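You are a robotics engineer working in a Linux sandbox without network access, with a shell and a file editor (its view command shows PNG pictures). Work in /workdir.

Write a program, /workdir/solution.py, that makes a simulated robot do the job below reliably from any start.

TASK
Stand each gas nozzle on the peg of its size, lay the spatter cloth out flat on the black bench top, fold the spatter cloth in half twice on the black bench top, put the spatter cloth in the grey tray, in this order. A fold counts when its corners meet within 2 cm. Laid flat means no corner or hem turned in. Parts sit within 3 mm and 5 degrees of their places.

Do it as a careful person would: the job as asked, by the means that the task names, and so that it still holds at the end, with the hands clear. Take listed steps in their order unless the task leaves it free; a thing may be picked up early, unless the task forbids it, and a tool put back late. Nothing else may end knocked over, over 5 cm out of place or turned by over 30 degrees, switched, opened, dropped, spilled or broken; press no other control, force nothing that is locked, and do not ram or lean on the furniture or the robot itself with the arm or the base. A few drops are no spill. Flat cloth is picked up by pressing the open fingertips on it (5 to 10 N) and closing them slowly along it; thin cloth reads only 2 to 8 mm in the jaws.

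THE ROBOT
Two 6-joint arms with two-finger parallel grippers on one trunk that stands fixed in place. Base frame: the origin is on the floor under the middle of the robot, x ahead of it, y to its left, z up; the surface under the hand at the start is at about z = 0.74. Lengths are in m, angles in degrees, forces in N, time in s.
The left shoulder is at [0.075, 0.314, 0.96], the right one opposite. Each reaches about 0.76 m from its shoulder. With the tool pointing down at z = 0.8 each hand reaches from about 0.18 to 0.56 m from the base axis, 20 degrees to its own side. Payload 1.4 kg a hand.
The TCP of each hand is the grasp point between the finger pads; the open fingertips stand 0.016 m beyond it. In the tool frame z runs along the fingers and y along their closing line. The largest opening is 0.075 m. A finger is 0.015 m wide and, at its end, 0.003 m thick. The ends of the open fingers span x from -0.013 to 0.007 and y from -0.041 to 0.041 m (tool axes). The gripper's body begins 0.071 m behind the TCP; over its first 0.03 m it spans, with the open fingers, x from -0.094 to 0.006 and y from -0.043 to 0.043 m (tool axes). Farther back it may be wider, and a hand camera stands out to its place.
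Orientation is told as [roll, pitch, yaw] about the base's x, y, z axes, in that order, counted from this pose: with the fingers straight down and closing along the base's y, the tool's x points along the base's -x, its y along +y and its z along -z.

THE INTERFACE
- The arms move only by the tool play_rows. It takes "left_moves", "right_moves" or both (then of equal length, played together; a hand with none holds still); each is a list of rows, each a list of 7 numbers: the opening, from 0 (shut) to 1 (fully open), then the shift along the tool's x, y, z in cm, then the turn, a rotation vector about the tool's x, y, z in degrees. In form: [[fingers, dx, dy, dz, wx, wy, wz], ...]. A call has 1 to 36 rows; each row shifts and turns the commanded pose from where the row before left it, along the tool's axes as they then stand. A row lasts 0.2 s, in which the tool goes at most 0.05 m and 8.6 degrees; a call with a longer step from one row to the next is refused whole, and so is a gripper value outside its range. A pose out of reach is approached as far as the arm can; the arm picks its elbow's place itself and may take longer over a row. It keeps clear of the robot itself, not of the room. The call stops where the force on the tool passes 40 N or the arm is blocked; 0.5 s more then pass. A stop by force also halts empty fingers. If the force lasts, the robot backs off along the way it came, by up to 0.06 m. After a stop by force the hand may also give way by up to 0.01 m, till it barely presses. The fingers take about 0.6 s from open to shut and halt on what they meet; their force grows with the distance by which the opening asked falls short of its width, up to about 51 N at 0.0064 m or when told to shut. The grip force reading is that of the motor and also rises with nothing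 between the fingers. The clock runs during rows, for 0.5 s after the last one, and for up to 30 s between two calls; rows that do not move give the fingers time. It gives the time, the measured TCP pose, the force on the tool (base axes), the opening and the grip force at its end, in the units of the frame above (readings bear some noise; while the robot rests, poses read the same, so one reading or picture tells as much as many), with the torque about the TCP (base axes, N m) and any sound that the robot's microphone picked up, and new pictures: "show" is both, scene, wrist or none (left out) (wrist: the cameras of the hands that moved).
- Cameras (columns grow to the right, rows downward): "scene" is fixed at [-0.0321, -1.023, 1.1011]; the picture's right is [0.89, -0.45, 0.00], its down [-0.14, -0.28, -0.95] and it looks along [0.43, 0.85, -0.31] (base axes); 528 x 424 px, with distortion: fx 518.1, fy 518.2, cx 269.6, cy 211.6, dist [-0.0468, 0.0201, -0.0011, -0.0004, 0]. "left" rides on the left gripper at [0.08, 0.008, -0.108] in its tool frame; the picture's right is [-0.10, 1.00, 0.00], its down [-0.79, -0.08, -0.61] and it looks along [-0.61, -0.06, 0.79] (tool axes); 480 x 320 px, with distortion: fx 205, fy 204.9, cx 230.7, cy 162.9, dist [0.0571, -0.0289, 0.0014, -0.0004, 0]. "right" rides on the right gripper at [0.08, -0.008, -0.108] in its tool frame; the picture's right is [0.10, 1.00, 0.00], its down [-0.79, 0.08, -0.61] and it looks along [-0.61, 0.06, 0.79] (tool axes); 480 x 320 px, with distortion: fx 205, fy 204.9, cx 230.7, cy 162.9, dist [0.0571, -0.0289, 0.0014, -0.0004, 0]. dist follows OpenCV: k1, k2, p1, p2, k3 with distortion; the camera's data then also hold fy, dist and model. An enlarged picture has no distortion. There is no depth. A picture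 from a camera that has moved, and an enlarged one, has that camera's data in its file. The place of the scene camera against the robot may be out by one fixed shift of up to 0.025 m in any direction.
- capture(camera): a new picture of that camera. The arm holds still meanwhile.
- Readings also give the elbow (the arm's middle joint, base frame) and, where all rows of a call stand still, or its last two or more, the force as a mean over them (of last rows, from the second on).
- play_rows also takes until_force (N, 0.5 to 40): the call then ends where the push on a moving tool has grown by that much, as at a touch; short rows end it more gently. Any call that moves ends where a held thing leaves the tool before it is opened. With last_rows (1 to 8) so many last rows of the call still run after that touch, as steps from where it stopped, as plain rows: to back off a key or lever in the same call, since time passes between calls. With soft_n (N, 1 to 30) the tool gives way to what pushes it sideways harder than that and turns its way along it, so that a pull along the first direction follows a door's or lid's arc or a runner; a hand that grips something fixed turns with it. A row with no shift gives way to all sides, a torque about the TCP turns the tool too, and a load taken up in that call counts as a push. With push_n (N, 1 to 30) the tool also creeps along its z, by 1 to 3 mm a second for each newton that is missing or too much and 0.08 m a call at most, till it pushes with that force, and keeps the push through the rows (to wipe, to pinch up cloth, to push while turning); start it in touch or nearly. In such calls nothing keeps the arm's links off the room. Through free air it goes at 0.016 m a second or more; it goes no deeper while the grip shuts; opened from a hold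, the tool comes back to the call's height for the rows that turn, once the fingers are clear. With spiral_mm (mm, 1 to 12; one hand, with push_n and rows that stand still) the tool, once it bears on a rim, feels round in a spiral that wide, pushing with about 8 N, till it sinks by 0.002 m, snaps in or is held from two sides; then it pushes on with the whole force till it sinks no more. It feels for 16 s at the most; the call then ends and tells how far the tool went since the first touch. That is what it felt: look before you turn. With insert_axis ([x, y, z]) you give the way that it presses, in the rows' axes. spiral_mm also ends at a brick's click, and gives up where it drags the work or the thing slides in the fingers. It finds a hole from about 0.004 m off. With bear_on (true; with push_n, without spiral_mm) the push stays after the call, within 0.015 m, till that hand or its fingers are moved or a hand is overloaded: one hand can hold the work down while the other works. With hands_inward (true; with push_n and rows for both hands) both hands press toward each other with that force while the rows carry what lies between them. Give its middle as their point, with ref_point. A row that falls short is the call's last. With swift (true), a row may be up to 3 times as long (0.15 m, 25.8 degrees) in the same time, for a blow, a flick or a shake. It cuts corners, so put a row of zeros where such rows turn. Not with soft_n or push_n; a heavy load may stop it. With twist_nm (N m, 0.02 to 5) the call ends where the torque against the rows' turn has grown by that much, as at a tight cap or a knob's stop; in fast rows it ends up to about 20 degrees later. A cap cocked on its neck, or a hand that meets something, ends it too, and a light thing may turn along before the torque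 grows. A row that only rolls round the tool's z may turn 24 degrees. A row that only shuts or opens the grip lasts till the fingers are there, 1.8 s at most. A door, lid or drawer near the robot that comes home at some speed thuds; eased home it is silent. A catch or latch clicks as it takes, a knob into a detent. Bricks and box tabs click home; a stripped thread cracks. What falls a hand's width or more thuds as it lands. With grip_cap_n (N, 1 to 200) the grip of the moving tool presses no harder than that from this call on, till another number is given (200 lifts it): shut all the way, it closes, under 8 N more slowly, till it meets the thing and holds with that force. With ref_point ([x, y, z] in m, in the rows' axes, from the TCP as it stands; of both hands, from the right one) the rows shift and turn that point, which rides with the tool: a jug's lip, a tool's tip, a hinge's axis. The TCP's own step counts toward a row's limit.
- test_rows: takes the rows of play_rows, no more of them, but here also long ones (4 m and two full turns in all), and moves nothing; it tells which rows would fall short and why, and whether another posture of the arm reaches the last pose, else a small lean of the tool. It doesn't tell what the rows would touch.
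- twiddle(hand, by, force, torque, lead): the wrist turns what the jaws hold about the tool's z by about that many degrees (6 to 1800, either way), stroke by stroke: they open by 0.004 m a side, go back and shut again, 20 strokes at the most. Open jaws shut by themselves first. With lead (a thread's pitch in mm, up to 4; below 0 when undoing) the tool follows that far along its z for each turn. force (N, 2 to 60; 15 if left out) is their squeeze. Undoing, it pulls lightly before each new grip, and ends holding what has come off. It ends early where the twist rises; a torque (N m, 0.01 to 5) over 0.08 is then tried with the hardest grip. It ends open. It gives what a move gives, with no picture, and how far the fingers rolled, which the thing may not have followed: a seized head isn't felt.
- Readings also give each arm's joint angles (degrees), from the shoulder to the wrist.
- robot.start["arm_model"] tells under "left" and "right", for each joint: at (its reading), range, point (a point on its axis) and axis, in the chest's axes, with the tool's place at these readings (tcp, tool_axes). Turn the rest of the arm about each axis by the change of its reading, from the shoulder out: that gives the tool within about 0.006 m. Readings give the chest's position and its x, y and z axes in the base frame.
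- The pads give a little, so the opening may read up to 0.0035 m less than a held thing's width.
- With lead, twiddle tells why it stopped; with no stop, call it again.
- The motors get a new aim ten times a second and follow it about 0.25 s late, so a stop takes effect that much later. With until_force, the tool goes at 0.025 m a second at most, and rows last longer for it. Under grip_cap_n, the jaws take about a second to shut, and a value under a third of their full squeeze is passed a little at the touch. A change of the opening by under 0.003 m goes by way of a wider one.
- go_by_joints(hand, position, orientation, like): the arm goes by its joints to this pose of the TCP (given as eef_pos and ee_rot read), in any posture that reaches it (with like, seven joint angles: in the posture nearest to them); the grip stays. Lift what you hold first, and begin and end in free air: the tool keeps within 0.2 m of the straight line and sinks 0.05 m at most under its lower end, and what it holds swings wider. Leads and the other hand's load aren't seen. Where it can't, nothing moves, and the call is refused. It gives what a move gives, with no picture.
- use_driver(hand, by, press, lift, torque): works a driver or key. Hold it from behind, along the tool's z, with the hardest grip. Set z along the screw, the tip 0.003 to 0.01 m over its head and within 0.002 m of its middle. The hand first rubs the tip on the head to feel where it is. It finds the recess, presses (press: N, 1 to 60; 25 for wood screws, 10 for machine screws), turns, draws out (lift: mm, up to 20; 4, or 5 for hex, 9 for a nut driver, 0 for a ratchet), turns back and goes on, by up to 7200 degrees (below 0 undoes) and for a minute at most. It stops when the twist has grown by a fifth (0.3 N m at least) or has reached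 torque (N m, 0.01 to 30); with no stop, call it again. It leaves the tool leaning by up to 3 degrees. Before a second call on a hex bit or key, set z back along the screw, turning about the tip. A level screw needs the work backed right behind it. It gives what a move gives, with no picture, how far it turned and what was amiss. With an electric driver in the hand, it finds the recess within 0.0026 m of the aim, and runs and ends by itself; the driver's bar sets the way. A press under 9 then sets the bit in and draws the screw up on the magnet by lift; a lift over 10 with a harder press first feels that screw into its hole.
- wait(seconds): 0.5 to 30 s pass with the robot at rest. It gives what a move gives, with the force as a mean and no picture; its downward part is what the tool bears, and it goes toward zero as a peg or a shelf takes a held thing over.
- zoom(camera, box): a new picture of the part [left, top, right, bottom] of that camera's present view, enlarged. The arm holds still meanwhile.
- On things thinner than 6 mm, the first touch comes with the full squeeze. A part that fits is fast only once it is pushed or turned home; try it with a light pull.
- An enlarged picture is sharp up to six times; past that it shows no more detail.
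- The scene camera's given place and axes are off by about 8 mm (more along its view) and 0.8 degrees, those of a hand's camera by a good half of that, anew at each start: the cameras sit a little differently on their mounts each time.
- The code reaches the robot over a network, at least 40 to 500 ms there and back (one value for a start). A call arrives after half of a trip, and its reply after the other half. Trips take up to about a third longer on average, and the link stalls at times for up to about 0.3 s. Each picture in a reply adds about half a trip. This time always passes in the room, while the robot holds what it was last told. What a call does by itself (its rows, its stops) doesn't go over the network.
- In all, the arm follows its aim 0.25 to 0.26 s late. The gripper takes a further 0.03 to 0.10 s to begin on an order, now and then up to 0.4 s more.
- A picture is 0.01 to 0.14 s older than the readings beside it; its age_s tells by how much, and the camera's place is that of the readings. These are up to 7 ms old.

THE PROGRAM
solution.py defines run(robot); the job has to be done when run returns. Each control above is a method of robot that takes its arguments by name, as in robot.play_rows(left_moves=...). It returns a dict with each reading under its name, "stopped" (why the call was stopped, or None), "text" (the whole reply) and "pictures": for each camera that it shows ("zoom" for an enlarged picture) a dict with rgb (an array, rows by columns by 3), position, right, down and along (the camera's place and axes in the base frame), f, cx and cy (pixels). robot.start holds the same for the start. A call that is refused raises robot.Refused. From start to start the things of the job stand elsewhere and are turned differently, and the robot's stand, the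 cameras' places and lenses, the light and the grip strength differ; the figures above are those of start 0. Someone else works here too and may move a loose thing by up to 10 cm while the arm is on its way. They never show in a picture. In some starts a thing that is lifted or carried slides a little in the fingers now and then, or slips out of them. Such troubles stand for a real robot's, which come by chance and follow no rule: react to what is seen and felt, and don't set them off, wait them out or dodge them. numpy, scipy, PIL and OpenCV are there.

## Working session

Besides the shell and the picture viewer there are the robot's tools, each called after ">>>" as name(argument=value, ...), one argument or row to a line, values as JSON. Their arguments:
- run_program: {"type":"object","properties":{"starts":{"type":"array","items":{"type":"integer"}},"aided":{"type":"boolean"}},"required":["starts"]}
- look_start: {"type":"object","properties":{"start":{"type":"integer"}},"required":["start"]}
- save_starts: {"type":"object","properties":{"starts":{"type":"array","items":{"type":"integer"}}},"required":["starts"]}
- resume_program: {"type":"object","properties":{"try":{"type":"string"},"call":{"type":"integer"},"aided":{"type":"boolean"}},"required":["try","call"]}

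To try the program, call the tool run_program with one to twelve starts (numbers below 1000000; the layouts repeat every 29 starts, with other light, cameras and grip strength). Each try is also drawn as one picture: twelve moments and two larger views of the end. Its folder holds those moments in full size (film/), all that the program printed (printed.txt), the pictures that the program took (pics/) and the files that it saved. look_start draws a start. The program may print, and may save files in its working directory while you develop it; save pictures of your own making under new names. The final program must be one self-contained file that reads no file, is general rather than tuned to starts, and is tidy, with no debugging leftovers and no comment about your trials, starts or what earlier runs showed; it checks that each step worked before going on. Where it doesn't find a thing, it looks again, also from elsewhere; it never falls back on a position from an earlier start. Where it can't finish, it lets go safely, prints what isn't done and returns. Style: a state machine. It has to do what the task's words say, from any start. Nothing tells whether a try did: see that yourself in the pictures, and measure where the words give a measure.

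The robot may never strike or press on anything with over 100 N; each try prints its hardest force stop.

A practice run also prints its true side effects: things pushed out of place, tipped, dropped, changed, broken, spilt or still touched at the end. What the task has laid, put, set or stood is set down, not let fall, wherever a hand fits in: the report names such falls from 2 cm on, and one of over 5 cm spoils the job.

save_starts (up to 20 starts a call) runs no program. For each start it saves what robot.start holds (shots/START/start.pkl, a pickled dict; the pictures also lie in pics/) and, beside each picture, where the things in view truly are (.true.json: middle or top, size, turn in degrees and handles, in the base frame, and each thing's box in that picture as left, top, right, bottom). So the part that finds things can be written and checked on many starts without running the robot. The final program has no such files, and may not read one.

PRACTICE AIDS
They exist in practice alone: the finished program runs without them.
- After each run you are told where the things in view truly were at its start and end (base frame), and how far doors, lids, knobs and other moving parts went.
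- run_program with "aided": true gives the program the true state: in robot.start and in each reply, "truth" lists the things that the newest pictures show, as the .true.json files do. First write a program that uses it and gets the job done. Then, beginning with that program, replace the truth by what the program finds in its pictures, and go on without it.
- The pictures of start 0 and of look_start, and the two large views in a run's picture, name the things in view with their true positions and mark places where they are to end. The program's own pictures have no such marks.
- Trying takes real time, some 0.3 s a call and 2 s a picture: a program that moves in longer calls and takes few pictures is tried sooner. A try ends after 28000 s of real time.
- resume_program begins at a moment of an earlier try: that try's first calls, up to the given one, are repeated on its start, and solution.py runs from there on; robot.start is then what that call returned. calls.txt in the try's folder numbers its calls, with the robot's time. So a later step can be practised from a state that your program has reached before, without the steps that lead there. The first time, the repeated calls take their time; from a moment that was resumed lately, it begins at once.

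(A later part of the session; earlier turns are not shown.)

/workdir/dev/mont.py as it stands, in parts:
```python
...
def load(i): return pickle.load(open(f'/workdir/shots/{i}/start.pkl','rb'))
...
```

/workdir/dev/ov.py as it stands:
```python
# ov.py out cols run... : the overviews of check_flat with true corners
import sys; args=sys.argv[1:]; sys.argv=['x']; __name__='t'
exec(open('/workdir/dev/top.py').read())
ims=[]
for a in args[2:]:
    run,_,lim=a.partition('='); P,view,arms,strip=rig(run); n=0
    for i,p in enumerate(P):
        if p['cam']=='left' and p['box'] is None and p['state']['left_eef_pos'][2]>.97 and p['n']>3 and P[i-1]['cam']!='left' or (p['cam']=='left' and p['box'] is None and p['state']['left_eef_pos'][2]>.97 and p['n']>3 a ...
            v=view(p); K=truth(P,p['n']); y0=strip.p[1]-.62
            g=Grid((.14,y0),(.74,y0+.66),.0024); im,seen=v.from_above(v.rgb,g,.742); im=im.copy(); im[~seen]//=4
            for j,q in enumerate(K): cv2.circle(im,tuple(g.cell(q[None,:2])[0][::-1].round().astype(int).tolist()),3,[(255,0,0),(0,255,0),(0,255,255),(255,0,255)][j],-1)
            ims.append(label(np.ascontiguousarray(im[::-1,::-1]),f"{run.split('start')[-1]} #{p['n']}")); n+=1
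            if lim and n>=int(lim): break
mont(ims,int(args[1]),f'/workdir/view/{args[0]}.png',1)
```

```bash
cd /workdir; python - <<'E'
import pickle,numpy as np
for r in ('095_start57','095_start44'):
  P=pickle.load(open(f'/workdir/runs/{r}/log.pkl','rb'))
  last=None
  for p in P:
    for t in p['truth'] or []:
        if 'tray' in t['name']:
            c=str({k:v for k,v in t.items() if k in('top','middle','centre','yaw')})
            if c!=last: print(r,p['n'],c); last=c
E
sed -n 438,470p runs/095_start57/log.txt | cut -c1-200; python dev/ov.py a 7 095_start57=12 2>&1 | tail -2
```

```text
095_start57 1 {'top': [0.488, -0.378, 0.744], 'yaw': -104.0}
095_start57 5 {'centre': [0.488, -0.378, 0.757], 'yaw': -104.0}
095_start57 7 {'top': [0.488, -0.378, 0.744], 'yaw': -104.0}
095_start57 7 {'centre': [0.488, -0.378, 0.757], 'yaw': -104.0}
095_start57 9 {'top': [0.488, -0.378, 0.744], 'yaw': -104.0}
095_start57 9 {'centre': [0.488, -0.378, 0.757], 'yaw': -104.0}
095_start57 11 {'top': [0.488, -0.378, 0.744], 'yaw': -104.0}
095_start57 11 {'centre': [0.488, -0.378, 0.757], 'yaw': -104.0}
095_start57 13 {'top': [0.488, -0.378, 0.744], 'yaw': -104.0}
095_start57 13 {'centre': [0.488, -0.378, 0.757], 'yaw': -104.0}
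095_start57 16 {'top': [0.488, -0.378, 0.744], 'yaw': -104.0}
095_start57 25 {'centre': [0.488, -0.378, 0.757], 'yaw': -104.0}
095_start57 26 {'top': [0.488, -0.378, 0.744], 'yaw': -104.0}
095_start57 26 {'centre': [0.488, -0.378, 0.757], 'yaw': -104.0}
095_start57 27 {'top': [0.488, -0.378, 0.744], 'yaw': -104.0}
095_start57 27 {'centre': [0.488, -0.378, 0.757], 'yaw': -104.0}
095_start57 28 {'top': [0.488, -0.378, 0.744], 'yaw': -104.0}
095_start57 28 {'centre': [0.488, -0.378, 0.757], 'yaw': -104.0}
095_start57 29 {'top': [0.488, -0.378, 0.744], 'yaw': -104.0}
095_start57 29 {'centre': [0.488, -0.378, 0.757], 'yaw': -104.0}
095_start57 30 {'top': [0.488, -0.378, 0.744], 'yaw': -104.0}
095_start57 30 {'centre': [0.488, -0.378, 0.757], 'yaw': -104.0}
095_start57 31 {'top': [0.488, -0.378, 0.744], 'yaw': -104.0}
095_start57 31 {'centre': [0.488, -0.378, 0.757], 'yaw': -104.0}
095_start57 32 {'top': [0.488, -0.378, 0.744], 'yaw': -104.0}
095_start57 32 {'centre': [0.488, -0.378, 0.757], 'yaw': -104.0}
095_start57 33 {'top': [0.488, -0.378, 0.744], 'yaw': -104.0}
095_start57 33 {'centre': [0.488, -0.378, 0.757], 'yaw': -104.0}
095_start57 35 {'top': [0.488, -0.378, 0.744], 'yaw': -104.0}
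095_start57 35 {'centre': [0.488, -0.378, 0.757], 'yaw': -104.0}
095_start57 37 {'top': [0.488, -0.378, 0.744], 'yaw': -104.0}
095_start57 37 {'centre': [0.488, -0.378, 0.757], 'yaw': -104.0}
095_start57 38 {'top': [0.488, -0.378, 0.744], 'yaw': -104.0}
095_start57 38 {'centre': [0.488, -0.378, 0.757], 'yaw': -104.0}
095_start57 40 {'top': [0.488, -0.378, 0.744], 'yaw': -104.0}
095_start57 40 {'centre': [0.488, -0.378, 0.757], 'yaw': -104.0}
095_start57 42 {'top': [0.488, -0.378, 0.744], 'yaw': -104.0}
095_start57 42 {'centre': [0.488, -0.378, 0.757], 'yaw': -104.0}
095_start57 51 {'top': [0.488, -0.378, 0.744], 'yaw': -104.0}
095_start57 51 {'centre': [0.488, -0.378, 0.757], 'yaw': -104.0}
095_start57 52 {'top': [0.488, -0.378, 0.744], 'yaw': -104.0}
095_start57 52 {'centre': [0.488, -0.378, 0.757], 'yaw': -104.0}
095_start57 77 {'top': [0.488, -0.378, 0.744], 'yaw': -104.0}
095_start57 77 {'centre': [0.488, -0.378, 0.757], 'yaw': -104.0}
095_start57 79 {'top': [0.488, -0.378, 0.744], 'yaw': -104.0}
095_start57 79 {'centre': [0.488, -0.378, 0.757], 'yaw': -104.0}
095_start57 81 {'top': [0.488, -0.378, 0.744], 'yaw': -104.0}
095_start57 81 {'centre': [0.488, -0.378, 0.757], 'yaw': -104.0}
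095_start57 82 {'top': [0.488, -0.378, 0.744], 'yaw': -104.0}
095_start57 82 {'centre': [0.488, -0.378, 0.757], 'yaw': -104.0}
095_start57 83 {'top': [0.488, -0.378, 0.744], 'yaw': -104.0}
095_start57 83 {'centre': [0.488, -0.378, 0.757], 'yaw': -104.0}
095_start57 86 {'top': [0.488, -0.378, 0.744], 'yaw': -104.0}
095_start57 86 {'centre': [0.488, -0.378, 0.757], 'yaw': -104.0}
095_start57 87 {'top': [0.488, -0.378, 0.744], 'yaw': -104.0}
095_start57 87 {'centre': [0.488, -0.378, 0.757], 'yaw': -104.0}
095_start57 89 {'top': [0.488, -0.378, 0.744], 'yaw': -104.0}
095_start57 89 {'centre': [0.488, -0.378, 0.757], 'yaw': -104.0}
095_start57 91 {'top': [0.488, -0.378, 0.744], 'yaw': -104.0}
095_start57 91 {'centre': [0.488, -0.378, 0.757], 'yaw': -104.0}
095_start57 99 {'top': [0.488, -0.378, 0.744], 'yaw': -104.0}
095_start57 99 {'centre': [0.488, -0.378, 0.757], 'yaw': -104.0}
095_start57 100 {'top': [0.488, -0.378, 0.744], 'yaw': -104.0}
095_start57 100 {'centre': [0.488, -0.378, 0.757], 'yaw': -104.0}
095_start57 128 {'top': [0.488, -0.378, 0.744], 'yaw': -104.0}
095_start57 128 {'centre': [0.488, -0.378, 0.757], 'yaw': -104.0}
095_start57 131 {'top': [0.488, -0.378, 0.744], 'yaw': -104.0}
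095_start57 131 {'centre': [0.488, -0.378, 0.757], 'yaw': -104.0}
095_start57 133 {'top': [0.488, -0.378, 0.744], 'yaw': -104.0}
095_start57 133 {'centre': [0.488, -0.378, 0.757], 'yaw': -104.0}
095_start57 141 {'top': [0.488, -0.378, 0.744], 'yaw': -104.0}
095_start57 141 {'centre': [0.488, -0.378, 0.757], 'yaw': -104.0}
095_start57 142 {'top': [0.488, -0.378, 0.744], 'yaw': -104.0}
095_start57 142 {'centre': [0.488, -0.378, 0.757], 'yaw': -104.0}
095_start57 166 {'top': [0.488, -0.378, 0.744], 'yaw': -104.0}
095_start57 166 {'centre': [0.488, -0.378, 0.757], 'yaw': -104.0}
095_start57 167 {'top': [0.488, -0.378, 0.744], 'yaw': -104.0}
095_start57 167 {'centre': [0.488, -0.378, 0.757], 'yaw': -104.0}
095_start57 203 {'top': [0.488, -0.378, 0.744], 'yaw': -104.0}
095_start57 203 {'centre': [0.488, -0.378, 0.757], 'yaw': -104.0}
095_start57 205 {'top': [0.488, -0.378, 0.744], 'yaw': -104.0}
095_start57 205 {'centre': [0.488, -0.378, 0.757], 'yaw': -104.0}
095_start57 207 {'top': [0.488, -0.378, 0.744], 'yaw': -104.0}
095_start57 207 {'centre': [0.488, -0.378, 0.757], 'yaw': -104.0}
095_start57 216 {'top': [0.488, -0.378, 0.744], 'yaw': -104.0}
095_start57 216 {'centre': [0.488, -0.378, 0.757], 'yaw': -104.0}
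095_start57 217 {'top': [0.488, -0.378, 0.744], 'yaw': -104.0}
095_start57 217 {'centre': [0.488, -0.378, 0.757], 'yaw': -104.0}
095_start57 241 {'top': [0.488, -0.378, 0.744], 'yaw': -104.0}
095_start57 241 {'centre': [0.488, -0.378, 0.757], 'yaw': -104.0}
095_start57 244 {'top': [0.488, -0.378, 0.744], 'yaw': -104.0}
095_start57 244 {'centre': [0.488, -0.378, 0.757], 'yaw': -104.0}
095_start57 246 {'top': [0.488, -0.378, 0.744], 'yaw': -104.0}
095_start57 246 {'centre': [0.488, -0.378, 0.757], 'yaw': -104.0}
095_start57 256 {'top': [0.488, -0.378, 0.744], 'yaw': -104.0}
095_start57 256 {'centre': [0.488, -0.378, 0.757], 'yaw': -104.0}
095_start57 257 {'top': [0.488, -0.378, 0.744], 'yaw': -104.0}
095_start57 257 {'centre': [0.488, -0.378, 0.757], 'yaw': -104.0}
095_start57 259 {'top': [0.488, -0.378, 0.744], 'yaw': -104.0}
095_start57 259 {'centre': [0.488, -0.378, 0.757], 'yaw': -104.0}
095_start57 261 {'top': [0.488, -0.378, 0.744], 'yaw': -104.0}
095_start57 261 {'centre': [0.488, -0.378, 0.757], 'yaw': -104.0}
095_start57 270 {'top': [0.488, -0.378, 0.744], 'yaw': -104.0}
095_start57 270 {'centre': [0.488, -0.378, 0.757], 'yaw': -104.0}
095_start57 271 {'top': [0.488, -0.378, 0.744], 'yaw': -104.0}
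095_start57 271 {'centre': [0.488, -0.378, 0.757], 'yaw': -104.0}
095_start57 295 {'top': [0.488, -0.378, 0.744], 'yaw': -104.0}
095_start57 295 {'centre': [0.488, -0.378, 0.757], 'yaw': -104.0}
095_start57 297 {'top': [0.488, -0.378, 0.744], 'yaw': -104.0}
095_start57 297 {'centre': [0.488, -0.378, 0.757], 'yaw': -104.0}
095_start57 299 {'top': [0.488, -0.378, 0.744], 'yaw': -104.0}
095_start57 299 {'centre': [0.488, -0.378, 0.757], 'yaw': -104.0}
095_start57 317 {'top': [0.488, -0.378, 0.744], 'yaw': -104.0}
095_start57 317 {'centre': [0.488, -0.378, 0.757], 'yaw': -104.0}
095_start57 318 {'top': [0.488, -0.378, 0.744], 'yaw': -104.0}
095_start57 318 {'centre': [0.488, -0.378, 0.757], 'yaw': -104.0}
095_start57 319 {'top': [0.488, -0.378, 0.744], 'yaw': -104.0}
095_start57 319 {'centre': [0.488, -0.378, 0.757], 'yaw': -104.0}
095_start57 321 {'top': [0.488, -0.378, 0.744], 'yaw': -104.0}
095_start57 321 {'centre': [0.488, -0.378, 0.757], 'yaw': -104.0}
095_start57 322 {'top': [0.488, -0.378, 0.744], 'yaw': -104.0}
095_start57 322 {'centre': [0.488, -0.378, 0.757], 'yaw': -104.0}
095_start57 323 {'top': [0.488, -0.378, 0.744], 'yaw': -104.0}
095_start57 323 {'centre': [0.488, -0.378, 0.757], 'yaw': -104.0}
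095_start57 325 {'top': [0.488, -0.378, 0.744], 'yaw': -104.0}
095_start57 325 {'centre': [0.488, -0.378, 0.757], 'yaw': -104.0}
095_start57 342 {'top': [0.488, -0.378, 0.744], 'yaw': -104.0}
095_start57 342 {'centre': [0.488, -0.378, 0.757], 'yaw': -104.0}
095_start57 344 {'top': [0.488, -0.378, 0.744], 'yaw': -104.0}
095_start57 344 {'centre': [0.488, -0.378, 0.757], 'yaw': -104.0}
095_start57 346 {'top': [0.488, -0.378, 0.744], 'yaw': -104.0}
095_start57 346 {'centre': [0.488, -0.378, 0.757], 'yaw': -104.0}
095_start57 354 {'top': [0.488, -0.378, 0.744], 'yaw': -104.0}
095_start57 354 {'centre': [0.488, -0.378, 0.757], 'yaw': -104.0}
095_start57 355 {'top': [0.488, -0.378, 0.744], 'yaw': -104.0}
095_start57 355 {'centre': [0.488, -0.378, 0.757], 'yaw': -104.0}
095_start57 400 {'top': [0.488, -0.378, 0.744], 'yaw': -104.0}
095_start57 400 {'centre': [0.488, -0.378, 0.757], 'yaw': -104.0}
095_start57 403 {'top': [0.488, -0.378, 0.744], 'yaw': -104.0}
095_start57 403 {'centre': [0.488, -0.378, 0.757], 'yaw': -104.0}
095_start57 406 {'top': [0.488, -0.378, 0.744], 'yaw': -104.0}
095_start57 406 {'centre': [0.488, -0.378, 0.757], 'yaw': -104.0}
095_start57 408 {'top': [0.488, -0.378, 0.744], 'yaw': -104.0}
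095_start57 408 {'centre': [0.488, -0.378, 0.757], 'yaw': -104.0}
095_start57 409 {'top': [0.488, -0.378, 0.744], 'yaw': -104.0}
095_start57 409 {'centre': [0.488, -0.378, 0.757], 'yaw': -104.0}
095_start57 412 {'top': [0.488, -0.378, 0.744], 'yaw': -104.0}
095_start57 412 {'centre': [0.488, -0.378, 0.757], 'yaw': -104.0}
095_start57 419 {'top': [0.488, -0.378, 0.744], 'yaw': -104.0}
095_start57 419 {'centre': [0.488, -0.378, 0.757], 'yaw': -104.0}
095_start57 421 {'top': [0.488, -0.378, 0.744], 'yaw': -104.0}
095_start57 421 {'centre': [0.488, -0.378, 0.757], 'yaw': -104.0}
095_start57 424 {'top': [0.488, -0.378, 0.744], 'yaw': -104.0}
095_start57 424 {'centre': [0.488, -0.378, 0.757], 'yaw': -104.0}
095_start57 443 {'top': [0.608, -0.242, 0.744], 'yaw': -156.0}
095_start57 443 {'centre': [0.608, -0.242, 0.757], 'yaw': -156.0}
095_start57 446 {'top': [0.608, -0.242, 0.744], 'yaw': -156.0}
095_start57 451 {'centre': [0.608, -0.242, 0.757], 'yaw': -156.0}
095_start57 452 {'top': [0.608, -0.242, 0.744], 'yaw': -156.0}
095_start57 452 {'centre': [0.608, -0.242, 0.757], 'yaw': -156.0}
095_start57 471 {'top': [0.608, -0.242, 0.744], 'yaw': -156.0}
095_start57 471 {'centre': [0.608, -0.242, 0.757], 'yaw': -156.0}
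095_start57 472 {'top': [0.608, -0.242, 0.744], 'yaw': -156.0}
095_start57 472 {'centre': [0.608, -0.242, 0.757], 'yaw': -156.0}
095_start57 483 {'top': [0.608, -0.242, 0.744], 'yaw': -156.0}
095_start57 524 {'centre': [0.608, -0.242, 0.757], 'yaw': -156.0}
095_start57 525 {'top': [0.608, -0.242, 0.744], 'yaw': -156.0}
095_start57 525 {'centre': [0.608, -0.242, 0.757], 'yaw': -156.0}
095_start57 547 {'top': [0.608, -0.242, 0.744], 'yaw': -156.0}
095_start57 589 {'centre': [0.608, -0.242, 0.757], 'yaw': -156.0}
095_start57 590 {'top': [0.608, -0.242, 0.744], 'yaw': -156.0}
095_start57 590 {'centre': [0.608, -0.242, 0.757], 'yaw': -156.0}
095_start57 604 {'top': [0.608, -0.242, 0.744], 'yaw': -156.0}
095_start57 604 {'centre': [0.608, -0.242, 0.757], 'yaw': -156.0}
095_start57 605 {'top': [0.608, -0.242, 0.744], 'yaw': -156.0}
095_start57 605 {'centre': [0.608, -0.242, 0.757], 'yaw': -156.0}
095_start57 615 {'top': [0.608, -0.242, 0.744], 'yaw': -156.0}
095_start57 615 {'centre': [0.608, -0.242, 0.757], 'yaw': -156.0}
095_start57 618 {'top': [0.608, -0.242, 0.744], 'yaw': -156.0}
095_start57 621 {'centre': [0.608, -0.242, 0.757], 'yaw': -156.0}
095_start57 622 {'top': [0.608, -0.242, 0.744], 'yaw': -156.0}
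095_start57 622 {'centre': [0.608, -0.242, 0.757], 'yaw': -156.0}
095_start57 639 {'top': [0.608, -0.242, 0.744], 'yaw': -156.0}
095_start44 1 {'top': [0.316, -0.401, 0.744], 'yaw': -89.0}
095_start44 1 {'centre': [0.316, -0.401, 0.757], 'yaw': -89.0}
095_start44 2 {'top': [0.316, -0.401, 0.744], 'yaw': -89.0}
095_start44 2 {'centre': [0.316, -0.401, 0.757], 'yaw': -89.0}
095_start44 5 {'top': [0.316, -0.401, 0.744], 'yaw': -89.0}
095_start44 5 {'centre': [0.316, -0.401, 0.757], 'yaw': -89.0}
095_start44 7 {'top': [0.316, -0.401, 0.744], 'yaw': -89.0}
095_start44 7 {'centre': [0.316, -0.401, 0.757], 'yaw': -89.0}
095_start44 9 {'top': [0.316, -0.401, 0.744], 'yaw': -89.0}
095_start44 9 {'centre': [0.316, -0.401, 0.757], 'yaw': -89.0}
095_start44 11 {'top': [0.316, -0.401, 0.744], 'yaw': -89.0}
095_start44 11 {'centre': [0.316, -0.401, 0.757], 'yaw': -89.0}
095_start44 13 {'top': [0.316, -0.401, 0.744], 'yaw': -89.0}
095_start44 13 {'centre': [0.316, -0.401, 0.757], 'yaw': -89.0}
095_start44 16 {'top': [0.316, -0.401, 0.744], 'yaw': -89.0}
095_start44 25 {'centre': [0.316, -0.401, 0.757], 'yaw': -89.0}
095_start44 26 {'top': [0.316, -0.401, 0.744], 'yaw': -89.0}
095_start44 26 {'centre': [0.316, -0.401, 0.757], 'yaw': -89.0}
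095_start44 27 {'top': [0.316, -0.401, 0.744], 'yaw': -89.0}
095_start44 27 {'centre': [0.316, -0.401, 0.757], 'yaw': -89.0}
095_start44 28 {'top': [0.316, -0.401, 0.744], 'yaw': -89.0}
095_start44 28 {'centre': [0.316, -0.401, 0.757], 'yaw': -89.0}
095_start44 29 {'top': [0.316, -0.401, 0.744], 'yaw': -89.0}
095_start44 29 {'centre': [0.316, -0.401, 0.757], 'yaw': -89.0}
095_start44 30 {'top': [0.316, -0.401, 0.744], 'yaw': -89.0}
095_start44 30 {'centre': [0.316, -0.401, 0.757], 'yaw': -89.0}
095_start44 31 {'top': [0.316, -0.401, 0.744], 'yaw': -89.0}
095_start44 31 {'centre': [0.316, -0.401, 0.757], 'yaw': -89.0}
095_start44 33 {'top': [0.316, -0.401, 0.744], 'yaw': -89.0}
095_start44 33 {'centre': [0.316, -0.401, 0.757], 'yaw': -89.0}
095_start44 35 {'top': [0.316, -0.401, 0.744], 'yaw': -89.0}
095_start44 35 {'centre': [0.316, -0.401, 0.757], 'yaw': -89.0}
095_start44 42 {'top': [0.316, -0.401, 0.744], 'yaw': -89.0}
095_start44 42 {'centre': [0.316, -0.401, 0.757], 'yaw': -89.0}
095_start44 43 {'top': [0.316, -0.401, 0.744], 'yaw': -89.0}
095_start44 43 {'centre': [0.316, -0.401, 0.757], 'yaw': -89.0}
095_start44 68 {'top': [0.316, -0.401, 0.744], 'yaw': -89.0}
095_start44 68 {'centre': [0.316, -0.401, 0.757], 'yaw': -89.0}
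095_start44 70 {'top': [0.316, -0.401, 0.744], 'yaw': -89.0}
095_start44 70 {'centre': [0.316, -0.401, 0.757], 'yaw': -89.0}
095_start44 72 {'top': [0.316, -0.401, 0.744], 'yaw': -89.0}
095_start44 72 {'centre': [0.316, -0.401, 0.757], 'yaw': -89.0}
095_start44 81 {'top': [0.316, -0.401, 0.744], 'yaw': -89.0}
095_start44 81 {'centre': [0.316, -0.401, 0.757], 'yaw': -89.0}
095_start44 82 {'top': [0.316, -0.401, 0.744], 'yaw': -89.0}
095_start44 82 {'centre': [0.316, -0.401, 0.757], 'yaw': -89.0}
095_start44 107 {'top': [0.316, -0.401, 0.744], 'yaw': -89.0}
095_start44 107 {'centre': [0.316, -0.401, 0.757], 'yaw': -89.0}
095_start44 109 {'top': [0.316, -0.401, 0.744], 'yaw': -89.0}
095_start44 109 {'centre': [0.316, -0.401, 0.757], 'yaw': -89.0}
095_start44 111 {'top': [0.316, -0.401, 0.744], 'yaw': -89.0}
095_start44 111 {'centre': [0.316, -0.401, 0.757], 'yaw': -89.0}
095_start44 120 {'top': [0.316, -0.401, 0.744], 'yaw': -89.0}
095_start44 120 {'centre': [0.316, -0.401, 0.757], 'yaw': -89.0}
095_start44 121 {'top': [0.316, -0.401, 0.744], 'yaw': -89.0}
095_start44 121 {'centre': [0.316, -0.401, 0.757], 'yaw': -89.0}
095_start44 144 {'top': [0.316, -0.401, 0.744], 'yaw': -89.0}
095_start44 144 {'centre': [0.316, -0.401, 0.757], 'yaw': -89.0}
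095_start44 146 {'top': [0.316, -0.401, 0.744], 'yaw': -89.0}
095_start44 146 {'centre': [0.316, -0.401, 0.757], 'yaw': -89.0}
095_start44 148 {'top': [0.316, -0.401, 0.744], 'yaw': -89.0}
095_start44 148 {'centre': [0.316, -0.401, 0.757], 'yaw': -89.0}
095_start44 157 {'top': [0.316, -0.401, 0.744], 'yaw': -89.0}
095_start44 157 {'centre': [0.316, -0.401, 0.757], 'yaw': -89.0}
095_start44 158 {'top': [0.316, -0.401, 0.744], 'yaw': -89.0}
095_start44 158 {'centre': [0.316, -0.401, 0.757], 'yaw': -89.0}
095_start44 179 {'top': [0.316, -0.401, 0.744], 'yaw': -89.0}
095_start44 179 {'centre': [0.316, -0.401, 0.757], 'yaw': -89.0}
095_start44 181 {'top': [0.316, -0.401, 0.744], 'yaw': -89.0}
095_start44 181 {'centre': [0.316, -0.401, 0.757], 'yaw': -89.0}
095_start44 183 {'top': [0.316, -0.401, 0.744], 'yaw': -89.0}
095_start44 183 {'centre': [0.316, -0.401, 0.757], 'yaw': -89.0}
095_start44 191 {'top': [0.316, -0.401, 0.744], 'yaw': -89.0}
095_start44 191 {'centre': [0.316, -0.401, 0.757], 'yaw': -89.0}
095_start44 192 {'top': [0.316, -0.401, 0.744], 'yaw': -89.0}
095_start44 192 {'centre': [0.316, -0.401, 0.757], 'yaw': -89.0}
095_start44 209 {'top': [0.316, -0.401, 0.744], 'yaw': -89.0}
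095_start44 209 {'centre': [0.316, -0.401, 0.757], 'yaw': -89.0}
095_start44 211 {'top': [0.316, -0.401, 0.744], 'yaw': -89.0}
095_start44 211 {'centre': [0.316, -0.401, 0.757], 'yaw': -89.0}
095_start44 213 {'top': [0.316, -0.401, 0.744], 'yaw': -89.0}
095_start44 213 {'centre': [0.316, -0.401, 0.757], 'yaw': -89.0}
095_start44 223 {'top': [0.316, -0.401, 0.744], 'yaw': -89.0}
095_start44 223 {'centre': [0.316, -0.401, 0.757], 'yaw': -89.0}
095_start44 224 {'top': [0.316, -0.401, 0.744], 'yaw': -89.0}
095_start44 224 {'centre': [0.316, -0.401, 0.757], 'yaw': -89.0}
095_start44 252 {'top': [0.316, -0.401, 0.744], 'yaw': -89.0}
095_start44 252 {'centre': [0.316, -0.401, 0.757], 'yaw': -89.0}
095_start44 255 {'top': [0.316, -0.401, 0.744], 'yaw': -89.0}
095_start44 255 {'centre': [0.316, -0.401, 0.757], 'yaw': -89.0}
095_start44 259 {'top': [0.316, -0.401, 0.744], 'yaw': -89.0}
095_start44 259 {'centre': [0.316, -0.401, 0.757], 'yaw': -89.0}
095_start44 261 {'top': [0.316, -0.401, 0.744], 'yaw': -89.0}
095_start44 261 {'centre': [0.316, -0.401, 0.757], 'yaw': -89.0}
095_start44 262 {'top': [0.316, -0.401, 0.744], 'yaw': -89.0}
095_start44 262 {'centre': [0.316, -0.401, 0.757], 'yaw': -89.0}
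095_start44 265 {'top': [0.316, -0.401, 0.744], 'yaw': -89.0}
095_start44 265 {'centre': [0.316, -0.401, 0.757], 'yaw': -89.0}
095_start44 272 {'top': [0.316, -0.401, 0.744], 'yaw': -89.0}
095_start44 272 {'centre': [0.316, -0.401, 0.757], 'yaw': -89.0}
095_start44 274 {'top': [0.316, -0.401, 0.744], 'yaw': -89.0}
095_start44 274 {'centre': [0.316, -0.401, 0.757], 'yaw': -89.0}
095_start44 277 {'top': [0.316, -0.401, 0.744], 'yaw': -89.0}
095_start44 277 {'centre': [0.316, -0.401, 0.757], 'yaw': -89.0}
095_start44 293 {'top': [0.315, -0.397, 0.744], 'yaw': -90.0}
095_start44 293 {'centre': [0.315, -0.397, 0.757], 'yaw': -90.0}
095_start44 296 {'top': [0.315, -0.397, 0.744], 'yaw': -90.0}
095_start44 296 {'centre': [0.315, -0.397, 0.757], 'yaw': -90.0}
095_start44 298 {'top': [0.315, -0.397, 0.744], 'yaw': -90.0}
095_start44 298 {'centre': [0.315, -0.397, 0.757], 'yaw': -90.0}
095_start44 299 {'top': [0.315, -0.397, 0.744], 'yaw': -90.0}
095_start44 299 {'centre': [0.315, -0.397, 0.757], 'yaw': -90.0}
095_start44 317 {'top': [0.315, -0.397, 0.744], 'yaw': -90.0}
095_start44 317 {'centre': [0.315, -0.397, 0.757], 'yaw': -90.0}
095_start44 320 {'top': [0.315, -0.397, 0.744], 'yaw': -90.0}
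095_start44 320 {'centre': [0.315, -0.397, 0.757], 'yaw': -90.0}
095_start44 322 {'top': [0.315, -0.397, 0.744], 'yaw': -90.0}
095_start44 322 {'centre': [0.315, -0.397, 0.757], 'yaw': -90.0}
095_start44 323 {'top': [0.315, -0.397, 0.744], 'yaw': -90.0}
095_start44 323 {'centre': [0.315, -0.397, 0.757], 'yaw': -90.0}
095_start44 325 {'top': [0.315, -0.397, 0.744], 'yaw': -90.0}
095_start44 325 {'centre': [0.315, -0.397, 0.757], 'yaw': -90.0}
095_start44 326 {'top': [0.315, -0.397, 0.744], 'yaw': -90.0}
095_start44 326 {'centre': [0.315, -0.397, 0.757], 'yaw': -90.0}
095_start44 343 {'top': [0.315, -0.397, 0.744], 'yaw': -90.0}
095_start44 343 {'centre': [0.315, -0.397, 0.757], 'yaw': -90.0}
095_start44 344 {'top': [0.315, -0.397, 0.744], 'yaw': -90.0}
095_start44 344 {'centre': [0.315, -0.397, 0.757], 'yaw': -90.0}
095_start44 355 {'top': [0.315, -0.397, 0.744], 'yaw': -90.0}
095_start44 355 {'centre': [0.315, -0.397, 0.757], 'yaw': -90.0}
095_start44 356 {'top': [0.315, -0.397, 0.744], 'yaw': -90.0}
095_start44 356 {'centre': [0.315, -0.397, 0.757], 'yaw': -90.0}
095_start44 359 {'top': [0.315, -0.397, 0.744], 'yaw': -90.0}
095_start44 359 {'centre': [0.315, -0.397, 0.757], 'yaw': -90.0}
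095_start44 361 {'top': [0.315, -0.397, 0.744], 'yaw': -90.0}
095_start44 361 {'centre': [0.315, -0.397, 0.757], 'yaw': -90.0}
095_start44 378 {'top': [0.315, -0.397, 0.744], 'yaw': -90.0}
095_start44 378 {'centre': [0.315, -0.397, 0.757], 'yaw': -90.0}
095_start44 380 {'top': [0.315, -0.397, 0.744], 'yaw': -90.0}
095_start44 380 {'centre': [0.315, -0.397, 0.757], 'yaw': -90.0}
095_start44 381 {'top': [0.315, -0.397, 0.744], 'yaw': -90.0}
095_start44 381 {'centre': [0.315, -0.397, 0.757], 'yaw': -90.0}
095_start44 384 {'top': [0.315, -0.397, 0.744], 'yaw': -90.0}
095_start44 384 {'centre': [0.315, -0.397, 0.757], 'yaw': -90.0}
095_start44 386 {'top': [0.315, -0.397, 0.744], 'yaw': -90.0}
095_start44 386 {'centre': [0.315, -0.397, 0.757], 'yaw': -90.0}
095_start44 388 {'top': [0.315, -0.397, 0.744], 'yaw': -90.0}
095_start44 388 {'centre': [0.315, -0.397, 0.757], 'yaw': -90.0}
095_start44 390 {'top': [0.315, -0.397, 0.744], 'yaw': -90.0}
095_start44 390 {'centre': [0.315, -0.397, 0.757], 'yaw': -90.0}
095_start44 392 {'top': [0.315, -0.397, 0.744], 'yaw': -90.0}
095_start44 392 {'centre': [0.315, -0.397, 0.757], 'yaw': -90.0}
095_start44 395 {'top': [0.315, -0.397, 0.744], 'yaw': -90.0}
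095_start44 395 {'centre': [0.315, -0.397, 0.757], 'yaw': -90.0}
095_start44 397 {'top': [0.315, -0.397, 0.744], 'yaw': -90.0}
095_start44 397 {'centre': [0.315, -0.397, 0.757], 'yaw': -90.0}
095_start44 398 {'top': [0.315, -0.397, 0.744], 'yaw': -90.0}
095_start44 398 {'centre': [0.315, -0.397, 0.757], 'yaw': -90.0}
095_start44 400 {'top': [0.315, -0.397, 0.744], 'yaw': -90.0}
095_start44 400 {'centre': [0.315, -0.397, 0.757], 'yaw': -90.0}
095_start44 401 {'top': [0.315, -0.397, 0.744], 'yaw': -90.0}
095_start44 401 {'centre': [0.315, -0.397, 0.757], 'yaw': -90.0}
095_start44 428 {'top': [0.315, -0.397, 0.744], 'yaw': -90.0}
095_start44 428 {'centre': [0.315, -0.397, 0.757], 'yaw': -90.0}
095_start44 430 {'top': [0.315, -0.397, 0.744], 'yaw': -90.0}
095_start44 430 {'centre': [0.315, -0.397, 0.757], 'yaw': -90.0}
095_start44 431 {'top': [0.315, -0.397, 0.744], 'yaw': -90.0}
095_start44 431 {'centre': [0.315, -0.397, 0.757], 'yaw': -90.0}
#405 t=395.8 play_rows {'left_moves': 15} | l [0.4648, -0.0604, 1.0039] [22.5, -20.5, -91.1] F[-1.8, 1.1, -1.2] w0.0 38.7
#406 t=395.8 capture {'camera': 'left'}
#407 t=399.0 play_rows {'left_moves': 12} | l [0.3003, 0.0681, 0.9879] [0.7, 0.0, -3.6] F[1.8, -3.1, 1.2] w0.0 38.7
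#408 t=399.0 capture {'camera': 'left'}
#409 t=399.0 capture {'camera': 'scene'}
#409 flat sides [219, 138, 416, 320] c0 [466, -20, 4] 0.52 27
   corners [[466, -20, 744], [397, -228, 745], [397, -90, 742], [623, 258, 764]]
#410 t=401.2 play_rows {'right_moves': 6} | r [0.4083, -0.3004, 0.9049] [1.5, -1.8, 1.0] F[-3.0, 0.0, -1.1] w0.0449 0.1
#411 t=403.4 play_rows {'left_moves': 7} | l [0.4821, -0.0049, 0.8418] [0.8, -17.0, -33.0] F[-3.6, 3.1, 0.1] w0.0449 0.0
#412 t=403.4 zoom {'camera': 'left', 'box': [65, 9, 328, 185]}
#413 t=405.3 play_rows {'left_moves': 2} | l [0.4713, 0.0017, 0.8044] [0.7, -9.6, -30.5] F[-1.8, 0.8, -1.1] w0.0449 0.0
#414 t=406.5 play_rows {'left_moves': 3} | l [0.4694, 0.0042, 0.7772] [0.6, -9.2, -29.8] F[1.1, -1.8, 1.1] w0.0449 0.0
#415 t=407.4 play_rows {'left_moves': 1} | l [0.4686, 0.0072, 0.7727] [0.7, -8.6, -29.6] F[-0.4, -0.1, 0.8] w0.0449 0.1
#416 t=410.4 play_rows {'left_moves': 12} | l [0.4695, 0.0073, 0.7604] [0.7, -8.4, -29.6] F[-0.3, -1.1, 4.7] w0.0449 0.3
#417 t=420.0 play_rows {'left_moves': 12} | l [0.4691, 0.0084, 0.7603] [0.8, -8.2, -29.5] F[-0.2, 0.1, 5.1] w0.0044 11.5
#418 t=421.3 play_rows {'left_moves': 3} | l [0.4691, 0.0078, 0.7621] [0.7, -8.3, -29.7] F[2.7, -1.4, 1.7] w0.0041 9.9
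#418 pinch [('l', 4.1)]
   tips off [[-1, 1, 3]]
#419 t=421.3 capture {'camera': 'right'}
#420 t=423.1 play_rows {'left_moves': 5} | l [0.4807, 0.0384, 0.7957] [1.1, -7.8, -29.3] F[3.8, -2.3, -0.5] w0.002 49.6
#421 t=423.1 capture {'camera': 'right'}
#422 t=425.3 play_rows {'left_moves': 7} | l [0.4109, 0.1051, 0.8818] [0.7, -0.9, -17.0] F[2.3, -2.0, -0.8] w0.002 49.8
#423 t=426.9 play_rows {'right_moves': 5} | r [0.4173, -0.1899, 0.8406] [2.2, -2.6, 13.5] F[1.3, -0.6, 0.8] w0.0449 0.1
#424 t=426.9 zoom {'camera': 'right', 'box': [45, 0, 342, 198]}
#425 t=428.3 play_rows {'right_moves': 3} | r [0.3796, -0.1512, 0.7999] [2.2, -1.6, 21.1] F[0.4, -0.2, 1.1] w0.0449 0.1
#426 t=429.3 play_rows {'right_moves': 2} | r [0.3792, -0.1514, 0.7724] [2.1, -1.9, 21.2] F[-1.0, 0.0, 0.2] w0.0449 0.0
#427 t=430.1 play_rows {'right_moves': 1} | r [0.3787, -0.1521, 0.7717] [2.1, -1.7, 21.2] F[-2.7, -0.6, 1.7] w0.0449 0.1
#428 t=433.1 play_rows {'right_moves': 12} | r [0.381, -0.1523, 0.7576] [1.7, -1.9, 21.5] F[-0.5, 0.2, 6.8] w0.0449 0.0
#429 t=434.3 play_rows {'right_moves': 3} | r [0.381, -0.1521, 0.7575] [1.2, -1.7, 21.5] F[0.1, 0.2, 6.5] w0.0449 0.1
#430 t=435.6 play_rows {'right_moves': 3} | r [0.3812, -0.1527, 0.7573] [0.8, -1.7, 21.5] F[-1.5, 0.5, 5.6] w0.0449 0.0
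#431 t=436.8 play_rows {'right_moves': 3} | r [0.3808, -0.1517, 0.7573] [0.8, -1.7, 21.6] F[0.8, 1.4, 10.0] w0.0449 0.0
#432 t=438.0 play_rows {'right_moves': 3} | r [0.3805, -0.1513, 0.7573] [0.3, -1.7, 21.6] F[-0.3, 0.5, 9.5] w0.0449 0.1
#433 t=446.6 play_rows {'right_moves': 12} | r [0.3811, -0.1522, 0.757] [-0.1, -1.7, 21.8] F[-1.0, -0.4, 9.3] w0.0024 6.9
```

```bash
cd /workdir; cat src/[1-9]*.py > solution.py; python dev/lint.py solution.py; python -c "
import solution, pickle
s=pickle.load(open('shots/0/start.pkl','rb')); print([k for k in s if 'time' in k])"; cp solution.py /tmp/sol_A.py
```

```text
attr __name__ 2602
['time_s']
```

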